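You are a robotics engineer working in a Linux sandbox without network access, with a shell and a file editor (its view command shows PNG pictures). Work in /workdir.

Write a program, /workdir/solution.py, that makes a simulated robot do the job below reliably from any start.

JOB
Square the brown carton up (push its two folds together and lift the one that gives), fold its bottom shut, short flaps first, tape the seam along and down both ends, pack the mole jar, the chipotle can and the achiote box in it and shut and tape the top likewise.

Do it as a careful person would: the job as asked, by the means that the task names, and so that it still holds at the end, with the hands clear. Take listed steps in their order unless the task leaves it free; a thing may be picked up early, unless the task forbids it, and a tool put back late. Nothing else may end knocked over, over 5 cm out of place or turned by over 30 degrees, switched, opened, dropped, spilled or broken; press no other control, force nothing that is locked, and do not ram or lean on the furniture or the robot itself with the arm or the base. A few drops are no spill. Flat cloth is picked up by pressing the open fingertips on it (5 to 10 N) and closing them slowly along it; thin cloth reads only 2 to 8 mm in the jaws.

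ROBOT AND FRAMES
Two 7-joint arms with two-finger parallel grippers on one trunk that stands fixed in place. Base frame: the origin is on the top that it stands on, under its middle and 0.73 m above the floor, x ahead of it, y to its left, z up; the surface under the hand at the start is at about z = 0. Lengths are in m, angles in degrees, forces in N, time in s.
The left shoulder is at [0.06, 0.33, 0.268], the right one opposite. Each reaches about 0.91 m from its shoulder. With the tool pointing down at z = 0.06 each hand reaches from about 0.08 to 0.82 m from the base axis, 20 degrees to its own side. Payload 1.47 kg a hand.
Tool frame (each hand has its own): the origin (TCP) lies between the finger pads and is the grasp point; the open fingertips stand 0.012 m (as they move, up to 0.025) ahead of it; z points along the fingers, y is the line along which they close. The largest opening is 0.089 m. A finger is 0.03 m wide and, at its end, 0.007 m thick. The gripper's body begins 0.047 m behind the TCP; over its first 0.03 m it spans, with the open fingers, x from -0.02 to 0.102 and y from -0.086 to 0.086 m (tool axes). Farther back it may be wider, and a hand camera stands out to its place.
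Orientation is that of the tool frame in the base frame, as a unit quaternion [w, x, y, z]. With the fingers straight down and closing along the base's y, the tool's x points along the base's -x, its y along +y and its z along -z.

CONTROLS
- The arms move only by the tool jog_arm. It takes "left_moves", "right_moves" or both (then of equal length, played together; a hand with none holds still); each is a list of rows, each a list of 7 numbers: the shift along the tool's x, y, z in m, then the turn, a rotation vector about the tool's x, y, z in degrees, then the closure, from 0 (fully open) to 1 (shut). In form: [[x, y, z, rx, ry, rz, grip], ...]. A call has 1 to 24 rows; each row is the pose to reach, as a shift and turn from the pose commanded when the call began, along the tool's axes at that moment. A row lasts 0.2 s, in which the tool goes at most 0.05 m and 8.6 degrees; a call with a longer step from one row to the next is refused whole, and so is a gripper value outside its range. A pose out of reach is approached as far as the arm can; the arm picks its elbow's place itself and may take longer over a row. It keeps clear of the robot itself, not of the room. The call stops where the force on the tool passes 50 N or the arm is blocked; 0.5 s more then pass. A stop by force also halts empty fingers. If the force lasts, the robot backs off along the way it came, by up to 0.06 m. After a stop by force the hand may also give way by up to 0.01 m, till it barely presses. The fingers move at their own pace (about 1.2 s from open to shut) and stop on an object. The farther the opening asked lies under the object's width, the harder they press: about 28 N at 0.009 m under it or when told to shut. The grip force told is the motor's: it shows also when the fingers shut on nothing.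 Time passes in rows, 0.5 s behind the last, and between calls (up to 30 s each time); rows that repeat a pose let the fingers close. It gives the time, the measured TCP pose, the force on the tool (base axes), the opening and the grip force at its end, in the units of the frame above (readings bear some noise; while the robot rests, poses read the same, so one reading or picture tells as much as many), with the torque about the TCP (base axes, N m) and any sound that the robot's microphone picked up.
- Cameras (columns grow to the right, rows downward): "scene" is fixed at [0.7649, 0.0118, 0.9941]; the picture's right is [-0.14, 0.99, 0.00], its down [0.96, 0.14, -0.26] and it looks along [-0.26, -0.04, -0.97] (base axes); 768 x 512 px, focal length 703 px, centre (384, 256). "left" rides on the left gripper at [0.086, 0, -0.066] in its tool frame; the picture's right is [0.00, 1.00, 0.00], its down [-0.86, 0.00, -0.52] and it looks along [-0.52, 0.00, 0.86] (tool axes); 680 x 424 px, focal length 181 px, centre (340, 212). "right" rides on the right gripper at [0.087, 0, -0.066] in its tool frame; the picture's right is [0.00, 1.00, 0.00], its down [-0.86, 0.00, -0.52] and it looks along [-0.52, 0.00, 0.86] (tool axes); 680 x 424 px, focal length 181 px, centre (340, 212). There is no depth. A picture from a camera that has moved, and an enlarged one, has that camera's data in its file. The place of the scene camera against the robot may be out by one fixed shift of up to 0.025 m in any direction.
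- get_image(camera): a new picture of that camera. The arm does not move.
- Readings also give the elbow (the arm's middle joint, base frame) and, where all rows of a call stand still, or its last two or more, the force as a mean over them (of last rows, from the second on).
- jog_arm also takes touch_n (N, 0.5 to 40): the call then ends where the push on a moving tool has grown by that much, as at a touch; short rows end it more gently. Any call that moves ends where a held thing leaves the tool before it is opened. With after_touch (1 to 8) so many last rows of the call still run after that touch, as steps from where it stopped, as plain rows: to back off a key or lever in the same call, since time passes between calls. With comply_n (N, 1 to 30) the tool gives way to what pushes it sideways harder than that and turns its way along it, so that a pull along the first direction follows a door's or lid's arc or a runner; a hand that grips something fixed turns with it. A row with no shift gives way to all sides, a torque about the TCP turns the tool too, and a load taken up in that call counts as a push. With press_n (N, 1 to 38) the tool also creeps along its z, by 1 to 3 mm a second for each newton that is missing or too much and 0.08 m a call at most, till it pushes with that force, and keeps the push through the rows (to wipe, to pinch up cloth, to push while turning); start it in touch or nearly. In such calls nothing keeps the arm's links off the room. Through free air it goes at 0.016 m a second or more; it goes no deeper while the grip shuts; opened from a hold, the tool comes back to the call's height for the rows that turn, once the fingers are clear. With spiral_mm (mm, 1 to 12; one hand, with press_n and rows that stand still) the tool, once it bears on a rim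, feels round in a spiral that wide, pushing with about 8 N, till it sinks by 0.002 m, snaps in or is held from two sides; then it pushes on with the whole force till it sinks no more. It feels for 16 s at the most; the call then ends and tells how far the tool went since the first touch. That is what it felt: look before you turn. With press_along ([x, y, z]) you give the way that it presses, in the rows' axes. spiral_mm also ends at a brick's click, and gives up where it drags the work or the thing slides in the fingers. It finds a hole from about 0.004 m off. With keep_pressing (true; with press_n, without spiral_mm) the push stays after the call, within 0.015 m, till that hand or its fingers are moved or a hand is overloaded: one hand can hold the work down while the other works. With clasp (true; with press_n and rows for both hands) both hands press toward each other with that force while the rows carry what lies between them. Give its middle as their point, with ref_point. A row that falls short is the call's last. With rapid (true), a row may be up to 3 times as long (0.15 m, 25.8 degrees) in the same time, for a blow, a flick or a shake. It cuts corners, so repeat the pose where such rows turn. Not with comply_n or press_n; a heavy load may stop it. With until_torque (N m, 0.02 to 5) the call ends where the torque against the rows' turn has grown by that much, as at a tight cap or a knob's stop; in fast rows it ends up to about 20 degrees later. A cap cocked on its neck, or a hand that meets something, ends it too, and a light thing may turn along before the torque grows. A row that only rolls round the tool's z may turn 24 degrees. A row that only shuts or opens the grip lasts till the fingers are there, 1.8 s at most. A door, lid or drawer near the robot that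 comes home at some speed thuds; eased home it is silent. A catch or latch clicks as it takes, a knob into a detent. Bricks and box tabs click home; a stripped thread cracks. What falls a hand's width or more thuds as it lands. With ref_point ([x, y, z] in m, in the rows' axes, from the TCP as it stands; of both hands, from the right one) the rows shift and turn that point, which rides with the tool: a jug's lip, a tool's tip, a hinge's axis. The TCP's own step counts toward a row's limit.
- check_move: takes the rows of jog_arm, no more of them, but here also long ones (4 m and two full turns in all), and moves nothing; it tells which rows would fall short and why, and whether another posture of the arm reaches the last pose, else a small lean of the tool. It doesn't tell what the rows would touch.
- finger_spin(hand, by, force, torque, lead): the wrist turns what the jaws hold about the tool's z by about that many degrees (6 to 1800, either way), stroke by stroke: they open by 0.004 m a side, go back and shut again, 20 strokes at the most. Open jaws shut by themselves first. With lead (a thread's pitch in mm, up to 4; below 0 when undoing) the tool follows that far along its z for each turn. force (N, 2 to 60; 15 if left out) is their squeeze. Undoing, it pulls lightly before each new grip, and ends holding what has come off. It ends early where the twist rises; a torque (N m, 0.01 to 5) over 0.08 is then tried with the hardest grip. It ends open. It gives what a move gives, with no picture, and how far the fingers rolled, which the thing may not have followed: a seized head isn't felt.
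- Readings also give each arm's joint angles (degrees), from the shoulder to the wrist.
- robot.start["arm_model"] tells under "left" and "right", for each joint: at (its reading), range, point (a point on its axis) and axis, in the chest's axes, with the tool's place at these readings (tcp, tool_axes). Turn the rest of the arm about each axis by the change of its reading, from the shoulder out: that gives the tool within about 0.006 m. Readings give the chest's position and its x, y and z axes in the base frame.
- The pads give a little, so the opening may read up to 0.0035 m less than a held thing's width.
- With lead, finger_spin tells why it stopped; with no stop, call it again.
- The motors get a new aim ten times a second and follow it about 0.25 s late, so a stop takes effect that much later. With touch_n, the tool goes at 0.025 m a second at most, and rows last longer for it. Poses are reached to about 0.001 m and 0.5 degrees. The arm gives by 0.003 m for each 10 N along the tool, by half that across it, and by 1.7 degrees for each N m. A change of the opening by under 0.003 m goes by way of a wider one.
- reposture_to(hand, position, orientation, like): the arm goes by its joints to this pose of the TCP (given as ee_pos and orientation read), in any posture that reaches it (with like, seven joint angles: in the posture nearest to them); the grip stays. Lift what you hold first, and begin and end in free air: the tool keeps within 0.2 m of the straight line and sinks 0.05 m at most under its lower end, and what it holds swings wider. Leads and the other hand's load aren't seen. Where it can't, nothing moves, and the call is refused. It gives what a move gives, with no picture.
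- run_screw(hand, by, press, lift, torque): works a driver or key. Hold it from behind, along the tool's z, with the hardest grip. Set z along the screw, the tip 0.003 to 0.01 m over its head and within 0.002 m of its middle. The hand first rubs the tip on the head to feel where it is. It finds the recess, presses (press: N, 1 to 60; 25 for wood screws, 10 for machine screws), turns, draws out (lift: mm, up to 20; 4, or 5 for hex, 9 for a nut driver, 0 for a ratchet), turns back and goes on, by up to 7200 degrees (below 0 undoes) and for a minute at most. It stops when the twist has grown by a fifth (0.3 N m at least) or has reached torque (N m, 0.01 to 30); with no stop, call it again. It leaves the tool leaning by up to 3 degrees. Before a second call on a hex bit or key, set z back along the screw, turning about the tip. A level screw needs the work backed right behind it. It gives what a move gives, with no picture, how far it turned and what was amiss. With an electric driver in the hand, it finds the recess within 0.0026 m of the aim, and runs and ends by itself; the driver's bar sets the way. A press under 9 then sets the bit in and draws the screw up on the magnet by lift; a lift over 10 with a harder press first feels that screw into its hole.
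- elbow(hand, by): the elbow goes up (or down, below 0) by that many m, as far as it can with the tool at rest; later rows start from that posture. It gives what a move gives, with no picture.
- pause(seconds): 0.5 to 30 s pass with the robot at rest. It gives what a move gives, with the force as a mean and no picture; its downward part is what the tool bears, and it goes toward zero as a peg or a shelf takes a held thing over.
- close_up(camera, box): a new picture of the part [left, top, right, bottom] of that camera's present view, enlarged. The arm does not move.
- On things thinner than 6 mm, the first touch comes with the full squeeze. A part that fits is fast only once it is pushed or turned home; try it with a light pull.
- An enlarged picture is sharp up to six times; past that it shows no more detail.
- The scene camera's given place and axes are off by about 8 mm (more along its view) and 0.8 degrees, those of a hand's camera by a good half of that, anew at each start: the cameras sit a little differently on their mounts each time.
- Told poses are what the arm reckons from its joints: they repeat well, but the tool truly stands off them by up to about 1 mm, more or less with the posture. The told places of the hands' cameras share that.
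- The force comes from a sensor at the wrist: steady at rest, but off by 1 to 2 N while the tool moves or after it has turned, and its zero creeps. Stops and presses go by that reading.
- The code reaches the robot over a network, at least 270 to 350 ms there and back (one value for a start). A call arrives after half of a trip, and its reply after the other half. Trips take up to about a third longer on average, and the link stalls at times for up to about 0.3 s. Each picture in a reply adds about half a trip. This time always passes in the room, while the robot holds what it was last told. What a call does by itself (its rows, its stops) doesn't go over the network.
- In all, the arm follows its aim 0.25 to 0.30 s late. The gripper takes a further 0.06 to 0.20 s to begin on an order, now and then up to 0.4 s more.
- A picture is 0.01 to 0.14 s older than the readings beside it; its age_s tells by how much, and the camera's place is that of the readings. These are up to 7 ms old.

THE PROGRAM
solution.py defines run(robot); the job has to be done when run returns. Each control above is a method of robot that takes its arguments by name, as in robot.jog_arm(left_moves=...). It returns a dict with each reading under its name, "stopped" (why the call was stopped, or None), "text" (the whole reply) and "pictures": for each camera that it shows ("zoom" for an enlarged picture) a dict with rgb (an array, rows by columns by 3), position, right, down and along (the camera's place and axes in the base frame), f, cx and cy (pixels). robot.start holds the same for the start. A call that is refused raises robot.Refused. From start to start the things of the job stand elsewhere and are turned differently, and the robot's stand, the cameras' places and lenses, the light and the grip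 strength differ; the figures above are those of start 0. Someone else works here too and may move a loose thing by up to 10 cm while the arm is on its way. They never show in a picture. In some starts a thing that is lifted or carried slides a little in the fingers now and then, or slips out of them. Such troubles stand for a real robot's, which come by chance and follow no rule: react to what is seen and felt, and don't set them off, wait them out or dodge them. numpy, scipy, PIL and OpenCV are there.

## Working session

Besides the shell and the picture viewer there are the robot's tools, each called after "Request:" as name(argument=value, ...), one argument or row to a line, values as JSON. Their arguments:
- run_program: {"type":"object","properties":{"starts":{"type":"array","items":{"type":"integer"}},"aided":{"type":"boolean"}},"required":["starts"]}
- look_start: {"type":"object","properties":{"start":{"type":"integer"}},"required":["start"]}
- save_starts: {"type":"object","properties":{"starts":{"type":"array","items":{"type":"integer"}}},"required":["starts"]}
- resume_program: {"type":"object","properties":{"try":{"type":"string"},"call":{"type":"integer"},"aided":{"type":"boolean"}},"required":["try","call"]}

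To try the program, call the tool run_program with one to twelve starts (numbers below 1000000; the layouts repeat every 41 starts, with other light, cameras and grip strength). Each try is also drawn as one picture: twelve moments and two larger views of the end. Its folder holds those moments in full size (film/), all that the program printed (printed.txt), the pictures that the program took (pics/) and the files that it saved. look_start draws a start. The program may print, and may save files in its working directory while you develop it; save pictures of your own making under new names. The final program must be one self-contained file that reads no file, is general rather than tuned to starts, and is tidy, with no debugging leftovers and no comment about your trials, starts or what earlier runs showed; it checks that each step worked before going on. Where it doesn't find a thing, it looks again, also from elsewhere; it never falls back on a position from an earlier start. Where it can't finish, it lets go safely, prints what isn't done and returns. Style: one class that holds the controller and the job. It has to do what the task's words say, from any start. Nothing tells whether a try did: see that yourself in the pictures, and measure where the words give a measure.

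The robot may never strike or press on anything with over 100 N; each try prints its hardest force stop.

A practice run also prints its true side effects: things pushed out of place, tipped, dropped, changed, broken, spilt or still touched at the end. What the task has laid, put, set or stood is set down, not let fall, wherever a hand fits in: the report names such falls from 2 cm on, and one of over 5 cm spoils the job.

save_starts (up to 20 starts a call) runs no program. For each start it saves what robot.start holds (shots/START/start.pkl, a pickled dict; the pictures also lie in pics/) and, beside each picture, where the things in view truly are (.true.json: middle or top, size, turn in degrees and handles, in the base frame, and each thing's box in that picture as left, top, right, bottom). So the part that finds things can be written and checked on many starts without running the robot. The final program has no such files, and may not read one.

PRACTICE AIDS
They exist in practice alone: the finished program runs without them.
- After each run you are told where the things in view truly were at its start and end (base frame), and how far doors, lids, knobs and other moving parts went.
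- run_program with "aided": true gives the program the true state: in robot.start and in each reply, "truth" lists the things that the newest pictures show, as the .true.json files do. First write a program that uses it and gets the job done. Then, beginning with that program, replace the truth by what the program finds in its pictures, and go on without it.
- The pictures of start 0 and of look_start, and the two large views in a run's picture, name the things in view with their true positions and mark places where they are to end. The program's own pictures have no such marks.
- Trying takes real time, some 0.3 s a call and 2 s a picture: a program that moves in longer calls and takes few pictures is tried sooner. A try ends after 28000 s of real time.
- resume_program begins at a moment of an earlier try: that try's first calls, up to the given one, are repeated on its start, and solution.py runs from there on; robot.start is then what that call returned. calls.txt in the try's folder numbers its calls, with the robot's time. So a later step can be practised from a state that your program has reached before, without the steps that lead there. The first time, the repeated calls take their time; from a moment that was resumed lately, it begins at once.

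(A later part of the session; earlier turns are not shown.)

```bash
cd /workdir; ls; wc -l src/*; cat go.sh; cat build.py
```

```text
__pycache__
base.py
build.py
dev
exp.py
final_045.py
final_058.py
go.sh
last.sh
mont.py
pics
runs
shots
solution.py
src
src_039
src_041
src_046
src_055
src_058
start0
tab.py
  206 src/a_geom.py
  274 src/b_sight.py
  326 src/c_motion.py
  212 src/d_find.py
  570 src/e_job.py
  153 src/f_pack.py
 1741 total
#!/bin/bash
# go.sh first last [run]   -> dev solution playing these steps (from the run's state)
cd /workdir; if [ -z "$3" ]; then S=None; else S="('$3',$1)"; fi
printf "def run(robot):\n    Dev(robot,$S).play($1,$2)\n" > exp.py; python3 build.py exp.py
"""build.py [exp.py]: dev solution = src/*.py + dev harness + experiment; 'final' strips DEV lines."""
import glob,sys,re
src=''.join(open(f).read() for f in sorted(glob.glob('/workdir/src/*.py')))
if sys.argv[1]=='final':
    src=''.join(l for l in src.splitlines(True) if '# DEV' not in l)
else:
    src+=open('/workdir/dev/harness.py').read()+open(sys.argv[1]).read()
open('/workdir/solution.py','w').write(src)
compile(src,'solution.py','exec')
```

```bash
cd /workdir; cat src/a_geom.py src/b_sight.py
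```

```text
import re
from functools import partial
from itertools import product
from types import SimpleNamespace

import cv2
import numpy as np
from scipy import ndimage, optimize
from scipy.spatial.transform import Rotation

HANDS = ("left", "right")
OTHER = {"left": "right", "right": "left"}
SIDE = {"left": 1, "right": -1}
X, Y, UP = np.eye(3)


class Trouble(Exception):
    """A step has not worked."""


# ---------------------------------------------------------------- geometry

def vec(*values):
    return np.array(values, float)


def norm(v):
    return np.linalg.norm(v, axis=-1)


def unit(v):
    v = np.asarray(v, float)
    return v / norm(v)[..., None]


def sin(degrees):
    return np.sin(np.radians(degrees))


def cos(degrees):
    return np.cos(np.radians(degrees))


def wrap(degrees, period=360):
    return (degrees + period / 2) % period - period / 2


def heading(v):
    return np.degrees(np.arctan2(v[1], v[0]))


def rot(axis, degrees):
    return Rotation.from_rotvec(unit(axis) * degrees, degrees=True).as_matrix()


def rotvec(R):
    return Rotation.from_matrix(R).as_rotvec(degrees=True)


def frame(z, x):
    """Axes with this z and with x as near to the given one as can be."""
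    z, x = unit(z), np.asarray(x, float)
    x = unit(x - z * (x @ z))
    return np.column_stack([x, np.cross(z, x), z])


def steps_between(a, b, step, turn):
    return max(1, int(np.ceil(max(norm(b[0] - a[0]) / step, norm(rotvec(a[1].T @ b[1])) / turn) - 1e-6)))


def between(a, b, n):
    """n poses (place, axes, grip) that lead evenly from a to b."""
    turn = rotvec(a[1].T @ b[1])
    return [(a[0] + (b[0] - a[0]) * i / n,
             a[1] @ Rotation.from_rotvec(turn * i / n, degrees=True).as_matrix(), b[2]) for i in range(1, n + 1)]


def densify(path, step=0.04, turn=12):
    return [path[0]] + [w for a, b in zip(path, path[1:]) for w in between(a, b, steps_between(a, b, step, turn))]


def block(centre, R, size):
    """An obstacle: a box with these axes."""
    return np.asarray(centre, float), R, np.asarray(size, float) / 2


def gap_to_blocks(centres, radii, blocks):
    """Least distance between balls (..., n, 3) and boxes."""
    gap = np.full(centres.shape[:-2], 1.0)
    for middle, R, half in blocks:
        d = np.abs((centres - middle) @ R) - half
        gap = np.minimum(gap, (norm(np.maximum(d, 0)) + np.minimum(d.max(-1), 0) - radii).min(-1))
    return gap


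def gap_to_balls(centres, radii, others, other_radii):
    square = ((centres ** 2).sum(-1)[..., :, None] + (others ** 2).sum(-1)[..., None, :]
              - 2 * centres @ np.swapaxes(others, -1, -2))
    return (np.sqrt(np.maximum(square, 0)) - radii[:, None] - other_radii).min((-1, -2))


# -------------------------------------------------------------- kinematics

OPENING = 0.0888
TIP = 0.025  # the shut fingertips stand this far ahead of the TCP
AWKWARD = vec(5, 0, 8, 0, 3, 0, 1) * 1e-4  # what each degree of a joint takes off a posture's mark

# Balls that cover the left arm: link, place from the shoulder with all joints at zero, radius.
# The right arm is its mirror image.
ARM_BALLS = np.array([
    (0, 0, 0, 0, .055), (1, 0, -.088, 0, .058), (1, 0, -.085, .07, .05), (1, 0, -.06, .13, .05),
    (1, 0, 0, .17, .05), (2, .02, 0, .24, .05), (2, .0525, 0, .293, .048), (3, .0525, .075, .293, .048),
    (3, .015, .07, .34, .045), (3, -.025, .045, .39, .045), (3, -.025, 0, .43, .043), (4, -.025, 0, .5, .043),
    (4, -.025, .06, .555, .036), (4, -.025, .06, .635, .042), (5, -.025, 0, .635, .043),
    (5, -.065, 0, .635, .043), (5, -.105, 0, .63, .048), (5, -.101, 0, .69, .044)])


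def fingertip(grip):
    """How far a pad stands beside the TCP, and its tip ahead of it."""
    return OPENING / 2 * (1 - grip), TIP - 0.013 * (1 - grip) ** 2.4


def hand_balls(grip):
    """Balls (x, y, z, radius in the tool frame) that cover a gripper and its camera."""
    half, tip = fingertip(grip)
    balls = [(0, 0, -.155, .044), (-.044, 0, -.088, .019), (-.044, 0, -.11, .019),
             (.092, 0, -.076, .024), (.06, 0, -.105, .012)]
    for s in (-1, 1):
        balls += [(0, s * .028, -.068, .026), (0, s * .024, -.095, .03), (0, s * .014, -.125, .037),
                  (0, s * (half + .004), tip - .032, .015), (0, s * (half + .008), tip - .052, .015),
                  (0, s * (.036 + .77 * half), -.052 - .3 * half, .017)]
        balls += [(x, s * (half + .003), tip - .007, .007) for x in (-.008, .008)]
    return np.array(balls)


def poke(point, out, lean, grip=1.0, turn=np.eye(3), edge=0.0):
    """The tool pose with the fingertips at a point, leaning out to the side that its camera is on.

    With edge, the point lies that far from the middle of the tips toward the camera."""
    R = turn @ frame(-UP * cos(lean) - out * sin(lean), out)
    return point - R @ vec(edge, 0, fingertip(grip)[1]), R, grip


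def moved(pose, by, grip=None):
    return pose[0] + by, pose[1], pose[2] if grip is None else grip


class Arm:
    """Kinematics of one arm, for many postures (n, 7) at once."""

    def __init__(self, model, chest):
        self.at, self.range = np.array(model["at"]), np.array(model["range"]).T
        self.points, self.axes = np.array(model["point"]) + chest, unit(model["axis"])
        self.tcp = np.array(model["tcp"]) + chest
        self.tool = Rotation.from_matrix(np.array(model["tool_axes"]).T).as_matrix()
        self.skew = np.cross(np.eye(3)[None], self.axes[:, None])
        self.link, self.radii = ARM_BALLS[:, 0].astype(int), ARM_BALLS[:, 4]
        R, t = self.links(np.zeros((1, 7)))
        places = self.points[0] + ARM_BALLS[:, 1:4] * (1, np.sign(self.points[0, 1]), 1)
        self.local = np.einsum("sji,sj->si", R[0, self.link], places - t[0, self.link])

    def links(self, q):
        angle = (q - self.at)[..., None, None]
        R = np.eye(3) + sin(angle) * self.skew + (1 - cos(angle)) * (self.skew @ self.skew)
        t = self.points - np.einsum("nkij,kj->nki", R, self.points)
        for k in range(1, 7):
            t[:, k] = t[:, k - 1] + np.einsum("nij,nj->ni", R[:, k - 1], t[:, k])
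            R[:, k] = R[:, k - 1] @ R[:, k]
        return R, t

    def pose(self, q):
        R, t = self.links(q)
        return R[:, 6] @ self.tcp + t[:, 6], R[:, 6] @ self.tool

    def balls(self, q):
        R, t = self.links(q)
        return np.einsum("nsij,sj->nsi", R[:, self.link], self.local) + t[:, self.link]

    def solve(self, q, place, axes, rounds):
        """Moves the postures to a tool pose by the least joint motion; also gives what is left of the error."""
        for k in range(rounds + 1):
            R, t = self.links(q)
            tcp = R[:, 6] @ self.tcp + t[:, 6]
            twist = Rotation.from_matrix(axes @ np.swapaxes(R[:, 6] @ self.tool, 1, 2)).as_rotvec()
            error = np.hstack([place - tcp, twist])
            if k == rounds or np.abs(error).max() < 3e-4:
                break
            spin = np.einsum("nkij,kj->nki", R, self.axes)
            lever = tcp[:, None] - np.einsum("nkij,kj->nki", R, self.points) - t
            Jt = np.concatenate([np.cross(spin, lever), spin], 2)
            dq = np.degrees(Jt @ np.linalg.solve(np.swapaxes(Jt, 1, 2) @ Jt + 2e-5 * np.eye(6), error[..., None]))[..., 0]
            dq *= np.minimum(1, 25 / (np.abs(dq).max(1, keepdims=True) + 1e-9))
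            q = np.clip(q + dq, *self.range)
        return q, np.abs(error).max(1)

    def postures(self, place, axes, near, rng, tries=120):
        """Distinct postures that reach a tool pose."""
        seeds = rng.uniform([-100, -60, -110, 40, -170, -70, -170], [100, 70, 110, 150, 170, 130, 170], (tries, 7))
        q, error = self.solve(np.vstack([near, near + rng.normal(0, 20, (15, 7)), seeds]), place, axes, 22)
        q = q[(error < 1e-3) & (np.abs(q[:, 0]) < 115) & (np.abs(q[:, 2]) < 115)]
        return q[np.sort(np.unique(np.round(q / 14), axis=0, return_index=True)[1])]

    def slack(self, q):
        """Degrees left to the nearest joint limit, to a stretched elbow or to a locked shoulder."""
        return np.minimum.reduce([np.minimum(q - self.range[0], self.range[1] - q).min(-1), q[..., 3] - 30,
                                  np.hypot(q[..., 1], np.abs(q[..., 2]) - 90) - 5])


# ------------------------------------------------------------------ sight

LONG, SHORT, WALL, FLAP, CARD = 0.24, 0.17, 0.101, 0.086, 0.004  # the carton's panels
END, FLANK = LONG / 2 + CARD, SHORT / 2 + CARD  # from its middle to the outer faces of its walls
TUBE = WALL / 2 + FLAP  # from its middle to the rim of its open flaps
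TALL, LOW = WALL + FLAP + CARD / 2, WALL + CARD  # its height with one side open and with both shut
HUB = vec(0.129, 0.026, 0)  # middle of the tape roll, from the middle of the gun's handle
GOODS = {"mole jar": (0.054, 0.054, 0.068), "chipotle can": (0.056, 0.056, 0.046), "achiote box": (0.085, 0.045, 0.03)}


def slab(length, width, low, high, at=(0, 0, 0)):
    """A prism: its lower and its upper corners."""
    ring = [(x * length / 2, y * width / 2) for x, y in ((1, 1), (-1, 1), (-1, -1), (1, -1))]
    return np.array([[(x, y, z) for x, y in ring] for z in (low, high)]) + at


def drum(radius, low, high, at=(0, 0, 0)):
    return np.array([[(1.02 * radius * cos(a), 1.02 * radius * sin(a), z) for a in range(0, 360, 30)] for z in (low, high)]) + at


def sides(height):
    """The two long walls of a standing carton, with their flaps up to this height."""
    return [slab(2 * END - CARD, CARD, 0, height, s * (FLANK - CARD / 2) * Y) for s in (-1, 1)]


def as_it_lies(prism, lie):
    """A part of the tape gun when the gun lies in one of the ways that it may have fallen."""
    roll, pitch, height = LIES[lie]
    return (prism - 0.029 * UP) @ (rot(Y, -pitch) @ rot(X, roll)).T + height * UP


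# The gun's roll and pitch, and the height of its handle.
LIES = {"tape gun": (0, 0, 0.029), "upside down": (180, 4.5, 0.02), "on edge": (-90, 20.6, 0.032)}
HANDLE = slab(0.128, 0.022, 0.013, 0.045, (0.002, 0, 0))
REELS = drum(0.053, 0.005, 0.053, HUB), drum(0.013, 0.005, 0.053, (0.233, -0.034, 0))  # the tape roll and the roller
SLEEVE = np.array(sides(2 * TUBE) + [slab(CARD, 2 * FLANK - CARD, CARD, 2 * TUBE - CARD, s * (END - CARD / 2) * X) for s in (-1, 1)])
LEAFLET_LEAN = rot(Y, -25.4)
# What things look like: prisms, each with the colour that fills it and a weight. A carton's x runs along its seam.
SHAPES = {
    "flat": [(slab(LONG + SHORT - 0.005, 2 * TUBE, 0.003, 0.011), "brown", 1)],
    "lying tube": [(SLEEVE[..., [0, 2, 1]] + (0, -TUBE, FLANK), "brown", 1)],
    "lying": [(slab(2 * END, TALL, 0, 2 * FLANK), "brown", 1)],
    "tube": [(SLEEVE, "brown", 1)],
    "tall trough": [(np.array(sides(2 * TUBE) + [slab(2 * END, 2 * FLANK, 0, TALL - CARD)]), "brown", 1)],
    "low trough": [(np.array(sides(TALL) + [slab(2 * END, 2 * FLANK, 0, LOW - CARD)]), "brown", 1)],
    "tall": [(slab(2 * END, 2 * FLANK, 0, TALL), "brown", 1)],
    "open": [(np.array([*(SLEEVE - (2 * TUBE - TALL) * UP).clip((-1, -1, 0)), slab(LONG, SHORT, 0, 0.072)]), "brown", 1)],
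    "low": [(slab(2 * END, 2 * FLANK, 0, LOW), "brown", 1)],
    "tape gun": [(drum(0.037, 0.053, 0.055, HUB), "red", 1), (HANDLE, "red", 1)],
    **{lie: [(as_it_lies(HANDLE, lie), "some red", 1), *((as_it_lies(part, lie), "tape", 0.6) for part in parts)]
       for lie, parts in (("upside down", [REELS[0][:, 1:6] - 0.01 * Y]), ("on edge", REELS))},
    "mole jar": [(drum(0.027, 0.013, 0.072), "dark", 1), (drum(0.027, 0.06, 0.072), "dark", -1),
                 (drum(0.026, 0.071, 0.072), "gold", 1.5)],
    "chipotle can": [(drum(0.028, 0.009, 0.05), "dark", 1), (drum(0.028, 0.044, 0.05), "dark", -1),
                     (drum(0.028, 0.048, 0.05), "grey", 0.3)],
    "achiote box": [(slab(0.085, 0.045, 0.004, 0.034), "grey", -0.5), (slab(0.085, 0.045, 0.004, 0.034), "yellow", 0.5)],
    "tray": [(slab(0.299, 0.149, 0.011, 0.012), "line", 1), (slab(0.284, 0.134, 0.011, 0.012), "line", -1)],
    "leaflet": [(slab(0.001, width, z - half, z + half, (0, y, 0)) @ LEAFLET_LEAN.T, "tinted", weight)
                for z in (0.075, 0.218) for y in (0.05, -0.05, 0.15, -0.15)
                for width, half, weight in ((0.086, 0.036, 2), (0.104, 0.065, -1))]}
# How each colour is told from redness, yellowness and lightness, all against the carton's brown: 1 is sure, -1 is not.
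COLOURS = {
    "brown": lambda r, y, l: np.minimum((r + 0.5 * y + 0.16) / 0.1, (r + 0.14) / 0.06).clip(-1, 1) * (r < 0.62) * (y < 0.45),
    "red": lambda r, y, l: (r - 0.5 * y - 0.42) / 0.25,
    "some red": lambda r, y, l: COLOURS["red"](r, y, l).clip(-0.15),
    "tape": lambda r, y, l: np.minimum((r + y - 0.25) / 0.15, (r - 0.02) / 0.06).clip(-0.3),
    "dark": lambda r, y, l: np.minimum.reduce([(r + 0.05) / 0.1, (0.4 - y) / 0.15, (-0.35 - l) / 0.3]),
    "gold": lambda r, y, l: np.minimum.reduce([(y - r - 0.06) / 0.07, (0.12 - r) / 0.07, (0.5 - y) / 0.12]),
    "yellow": lambda r, y, l: np.maximum((r + y - 0.15) / 0.25, np.minimum(  # in glare it is only light, and not grey
        (r + y + 0.4) / 0.12, (l - np.minimum(cv2.blur(l, (91, 91)) + 0.1, 0.25)) / 0.12)).clip(-0.5, 1) * (l > -1),
    "tinted": lambda r, y, l: ((r + 0.15) / 0.08).clip(0, 1) * (r < 0.3) * (y < 0.3),
    "grey": lambda r, y, l: (-0.24 - 0.3 * (l - 0.1).clip(0, 0.6) - r - y) / 0.12,
    "line": lambda r, y, l: (cv2.morphologyEx(l, cv2.MORPH_BLACKHAT, np.ones((9, 9))) - 0.06) / 0.25 * (r < -0.1)}
LEAST_QUALITY = {"carton": 0.55, "tape gun": 0.3, "leaflet": 0.08, "tray": 0.06}


def axes_of(pose, left=False):
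    """A thing's middle on the table and its axes along and across; with left, along points to the robot's left."""
    along = rot(UP, 90 + wrap(pose[2] - 90, 180) if left else pose[2]) @ X
    return vec(pose[0], pose[1], 0), along, np.cross(along, UP)


def placed(points, pose):
    """Points of a thing in the base frame, for poses (x, y, heading, and perhaps the slant of its upright edges)."""
    x, y, turn, *slant = np.asarray(pose).T[(...,) + (None,) * (points.ndim - 1)]
    along = points[..., 0] + (points[..., 2] - FLANK) * sin(slant[0]) if slant else points[..., 0]
    return np.stack(np.broadcast_arrays(x + along * cos(turn) - points[..., 1] * sin(turn),
                                        y + along * sin(turn) + points[..., 1] * cos(turn),
                                        points[..., 2] * (cos(slant[0]) if slant else 1)), -1)


def new_camera(trust):
    """What is known of a camera: how it sits on its mount and how it shows the carton's brown."""
    return SimpleNamespace(trust=trust, error=np.zeros(6), brown=vec(0.23, 0.38, 4.77))


class View:
    """One picture, less the parts that the robot hides."""

    def __init__(self, picture, camera, centres, radii):
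        self.camera, self.trust, self.place = camera, camera.trust, np.array(picture["position"])
        self.axes = np.column_stack([picture[k] for k in ("right", "down", "along")])
        self.focus, self.middle = picture["f"], vec(picture["cx"], picture["cy"]) - 0.5
        r, g, b = np.moveaxis(np.log(cv2.GaussianBlur(np.float32(picture["rgb"]), (0, 0), 0.8) + 4), 2, 0)
        self.tones, self.sums = np.stack([r - g, g - b, g]), {}
        v, u = np.mgrid[1.5:g.shape[0]:4, 1.5:g.shape[1]:4]
        rays = unit(np.stack([u - self.middle[0], v - self.middle[1], 0 * u + self.focus], -1))
        centres = (centres - self.place) @ self.axes - camera.error[:3]
        far = norm(centres) > radii + 0.02
        hidden = (rays @ centres[far].T > np.sqrt(norm(centres[far]) ** 2 - radii[far] ** 2)).any(-1)
        self.seen = np.float32((cv2.resize(np.uint8(hidden), g.shape[::-1]) == 0) & (r > np.log(20)))

    def project(self, points, error=None):
        """Pixels and depths."""
        error = self.camera.error if error is None else error
        d = ((points - self.place) @ self.axes - error[:3]) @ (np.eye(3) + np.cross(np.eye(3), error[3:]))
        depth = np.maximum(d[..., 2], 0.02)
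        return self.middle + self.focus * d[..., :2] / depth[..., None], depth

    def hide(self, points):
        pixels = self.project(points.reshape(-1, 3))[0].clip(-9000, 9000)
        cv2.fillConvexPoly(self.seen, cv2.convexHull(np.int32(pixels)), 0)
        self.sums = {}

    def colour(self, name):
        tones = self.tones - np.float32(self.camera.brown)[:, None, None]
        return self.seen * (1 if name == "seen" else COLOURS[name](*tones).clip(-1, 1))

    def read(self, image, pixels):
        return ndimage.map_coordinates(image, [pixels[..., 1], pixels[..., 0]], order=1)

    def sample(self, points):
        """The tones at points, against the carton's brown; nan where they are not seen."""
        pixels = self.project(points)[0]
        tones = np.stack([self.read(t, pixels) for t in self.tones], -1) - self.camera.brown
        return np.where(self.read(self.seen, pixels)[..., None] > 0.9, tones, np.nan)

    def cover(self, prisms, name, rough, small):
        """Sums a colour over the outline of each prism or group of prisms (n, ..., 2, corners, 3), in square metres."""
        rows, key = 8 if rough else 32, (name, rough, *self.camera.brown)
        if key not in self.sums:
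            image = self.colour(name).clip(-0.15 if rough and name not in ("brown", "grey") else -1, 1)
            self.sums[key] = np.pad(image, ((1, 1), (1, 0))).cumsum(1)
        n = len(prisms)
        low, high = np.moveaxis(np.float32(self.project(prisms.reshape(n, -1, *prisms.shape[-3:]))[0]), 2, 0)
        a = np.concatenate([low, high, low], 2)[..., None, :]
        b = np.concatenate([np.roll(low, 1, 2), np.roll(high, 1, 2), high], 2)[..., None, :]
        top, bottom = (f(a[..., 1], (1, 2)).clip(0, len(self.seen)) for f in (np.min, np.max))
        v = (top + (bottom - top) * np.float32((np.arange(rows) + 0.5) / rows))[:, None]
        t = (v[:, None] - a[..., 1]) / (b[..., 1] - a[..., 1] + 1e-6)
        u, cut = a[..., 0] + t * (b[..., 0] - a[..., 0]), (t >= 0) & (t <= 1)
        left = np.where(cut, u, 1e4).min(2)
        right, left = np.sort(np.maximum(np.where(cut, u, -1e4).max(2), left), 1), np.sort(left, 1)
        left[:, 1:] = np.maximum(left[:, 1:], right[:, :-1])
        sums = ndimage.map_coordinates(self.sums[key], [[v + 1 + 0 * left] * 2, [left + 0.5, right + 0.5]], order=1, mode="nearest")
        middle = prisms.reshape(n, -1, 3)[:n if rough else 1].mean(1) - self.place
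        scale = np.maximum(middle @ self.axes[:, 2], 0) ** 3 / norm(middle) / self.focus ** 2 if small else 1.5e-6
        return (sums[1] - sums[0]).sum(1).mean(1) * (bottom - top)[:, 0] * scale


def likeness(views, shape, poses, rough=False):
    small = np.ptp(shape[0][0][..., 0]) < 0.2
    return sum(view.trust * weight * view.cover(placed(prism, poses), colour, rough, small)
               for view in views for prism, colour, weight in shape)


def fit(views, shape, guess, spread):
    """The pose near a guess in which a shape suits the views best, and its score."""
    rng, mean, cov = np.random.default_rng(0), np.array(guess, float), np.diag(np.square(spread))
    for _ in range(11):
        poses = np.vstack([mean, rng.multivariate_normal(mean, cov, 30 * len(mean))])
        best = poses[np.argsort(-likeness(views, shape, poses))[:4 * len(mean)]]
        cov = 0.2 * cov + 0.8 * (best - mean).T @ (best - mean) / len(best)
        mean = best.mean(0)
    return mean, likeness(views, shape, mean[None])[0]


def search(views, shape, xs, ys, turns, *more):
    """The best pose over ranges (from, to, step)."""
    ranges = (xs, ys, turns, *more)
    poses = np.stack(np.meshgrid(*(np.arange(*r) for r in ranges)), -1).reshape(-1, len(ranges))
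    scores = np.concatenate([likeness(views, shape, part, True) for part in np.array_split(poses, len(poses) // 2000 + 1)])
    step, found = vec(*(r[2] for r in ranges)), []
    for _ in range(4):
        guess = poses[scores.argmax()]
        found.append(fit(views, shape, guess, 0.7 * step))
        scores[(np.abs(poses - guess) < 1.5 * step).all(1)] = -1
        if scores.max() < 0.4 * found[0][1]:
            break
    return max(found, key=lambda f: f[1])[0]


def quality(views, shape, pose):
    """How well the seen parts of a shape are filled with its colours: 1 at best, 0 if too little of it is seen."""
    points = placed(shape[0][0], pose).reshape(-1, 3)
    if sum(np.isfinite(view.sample((points[:, None] + points) / 2)).mean() for view in views) < 0.6:
        return 0.0
    seen = [(prism, "seen", abs(weight) if colour == "grey" else weight)
            for prism, colour, weight in shape if colour != "tinted" or weight > 0]
    return likeness(views, shape, pose[None])[0] / (likeness(views, seen, pose[None])[0] + 1e-9)


def around(pose, reach, step, turn=0, turn_step=10):
    """Search ranges about a pose."""
    return [(middle - half, middle + half + 1e-6, by)
            for middle, half, by in zip(pose, (reach, reach, turn), (step, step, turn_step))]


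def mesh(xs, ys, z):
    return np.stack(np.meshgrid(np.arange(*xs), np.arange(*ys), [z]), -1).reshape(-1, 3)


def calibrate(views, pose):
    """Finds the flat carton's pose and the cameras' errors together, from its edges in all the views."""
    half, marks = (LONG + SHORT) / 2, []
    edges = [(vec(0, s * TUBE, 0), s * Y, X * np.linspace(-0.01, 0.19, 12)[:, None], 0.004, 0.014) for s in (-1, 1)]
    for s, low, high in ((-1, 0, 0.008), (1, 0.006, 0.014)):
        edges += [(vec(s * (half - 0.003), side * 0.093, 0), s * X, Y * np.linspace(-0.03, 0.03, 5)[:, None], low, high)
                  for side in (-1, 1)]
    for view in views:
        rough, brown = fit([view], SHAPES["flat"], pose, (0.015, 0.015, 2))[0], view.colour("brown")
        for middle, out, along, low, high in edges:
            for spot in middle + along:
                line = view.project(placed(spot + (low + high) / 2 * UP + out * np.linspace(-0.016, 0.016, 65)[:, None], rough))[0]
                values = view.read(brown, line)
                if view.read(view.seen, line).min() > 0.9 and values[:8].mean() > 0.8 and values[-8:].mean() < -0.7:
                    inside = ((values - values[-8:].mean()) / (1 - values[-8:].mean())).sum() - 0.5
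                    pixel = [np.interp(inside, np.arange(65), line[:, k]) for k in (0, 1)]
                    ends = [[spot + z * UP + 0.01 * k * np.cross(UP, out) for k in (-1, 1)] for z in (low, high)]
                    marks.append((view, pixel, ends))
    cameras = list({id(v.camera): v.camera for v in views}.values())
    groups = [(v, [c is v.camera for c in cameras].index(True), *(np.array([m[k] for m in marks if m[0] is v]) for k in (1, 2)))
              for v in views]
    doubt = np.array([[0.003] * 3 + [0.005] * 3 if c.trust == 1 else [0.015] * 3 + [0.01] * 3 for c in cameras])

    def misfit(x):
        errors, out = x[3:].reshape(-1, 6) * doubt, [x[3:] / 2] * 4
        for view, k, pixels, ends in groups:
            if len(pixels):
                ends = view.project(placed(ends, pose + x[:3] * (0.01, 0.01, 1)), errors[k])[0]
                way, off = unit(ends[:, :, 1] - ends[:, :, 0]), pixels[:, None] - ends[:, :, 0]
                out.append((way[..., 0] * off[..., 1] - way[..., 1] * off[..., 0]).min(1) / 1.2)
        return np.concatenate(out)

    result = optimize.least_squares(misfit, np.zeros(3 + doubt.size), loss="soft_l1")
    if len(marks) > 40 and np.percentile(np.abs(result.fun[-len(marks):]), 90) < 2:
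        for camera, error in zip(cameras, result.x[3:].reshape(-1, 6) * doubt):
            camera.error = error
        return pose + result.x[:3] * (0.01, 0.01, 1)
    return pose


# ---------------------------------------------------------------- the job

PARTED = "held thing"  # a stop with these words also comes when fingers that pressed on something come off it
GUN_GRIP = 0.045  # the fingers take the handle this far from its middle, toward the roll
GUN_TILTS = (0, -6, -12)  # how the gun may sit in the fingers, best first: with a tilt the hand reaches farther
ROLLER, ROLLER_RADIUS = vec(-0.191, -0.033, 0.008), 0.012  # in the frame of the tool that holds the gun
TRIES = 5  # at each step
# Headings of the carton's seam that suit each piece of work, best first.
TIPPING, TAPING, PACKING = (95, 105, 85, 115, 75), (115, 106, 123, 97), (105, 95, 115, 85, 125, 75)
ROOMY = 0.6  # a mark at which a way is good enough
ROLLS = (10, 0, 20, -10, 32, -22, 45, -35)  # how far a hand may lean toward the robot, best first
STYLES = [(roll, lean) for lean in (0, 20) for roll in ROLLS]  # likewise for a clasp, with more lean to the side
# How the goods are gripped: the TCP's height, its place from their middle toward the camera, and the tool's lean.
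GRASPS = {"mole jar": (0.052, 0.006, 17), "chipotle can": (0.048, 0.006, 17), "achiote box": (0.034, 0.002, 8)}
WIDTHS = {"tape gun": 0.022, **{name: size[1] for name, size in GOODS.items()}}
# Balls round each thing, in the frame of the tool that holds it.
LOADS = {"tape gun": [(-.188, -.034, .008, .03), (-.084, .026, .008, .058), (-.14, -.025, .008, .03),
                      (.1, 0, .008, .02), (.06, 0, .008, .02), (-.04, 0, .008, .03)],
         "mole jar": [(0, 0, .015, .042)], "chipotle can": [(0, 0, .022, .036)],
         "achiote box": [(-.02, 0, .013, .028), (.02, 0, .013, .028)]}
```

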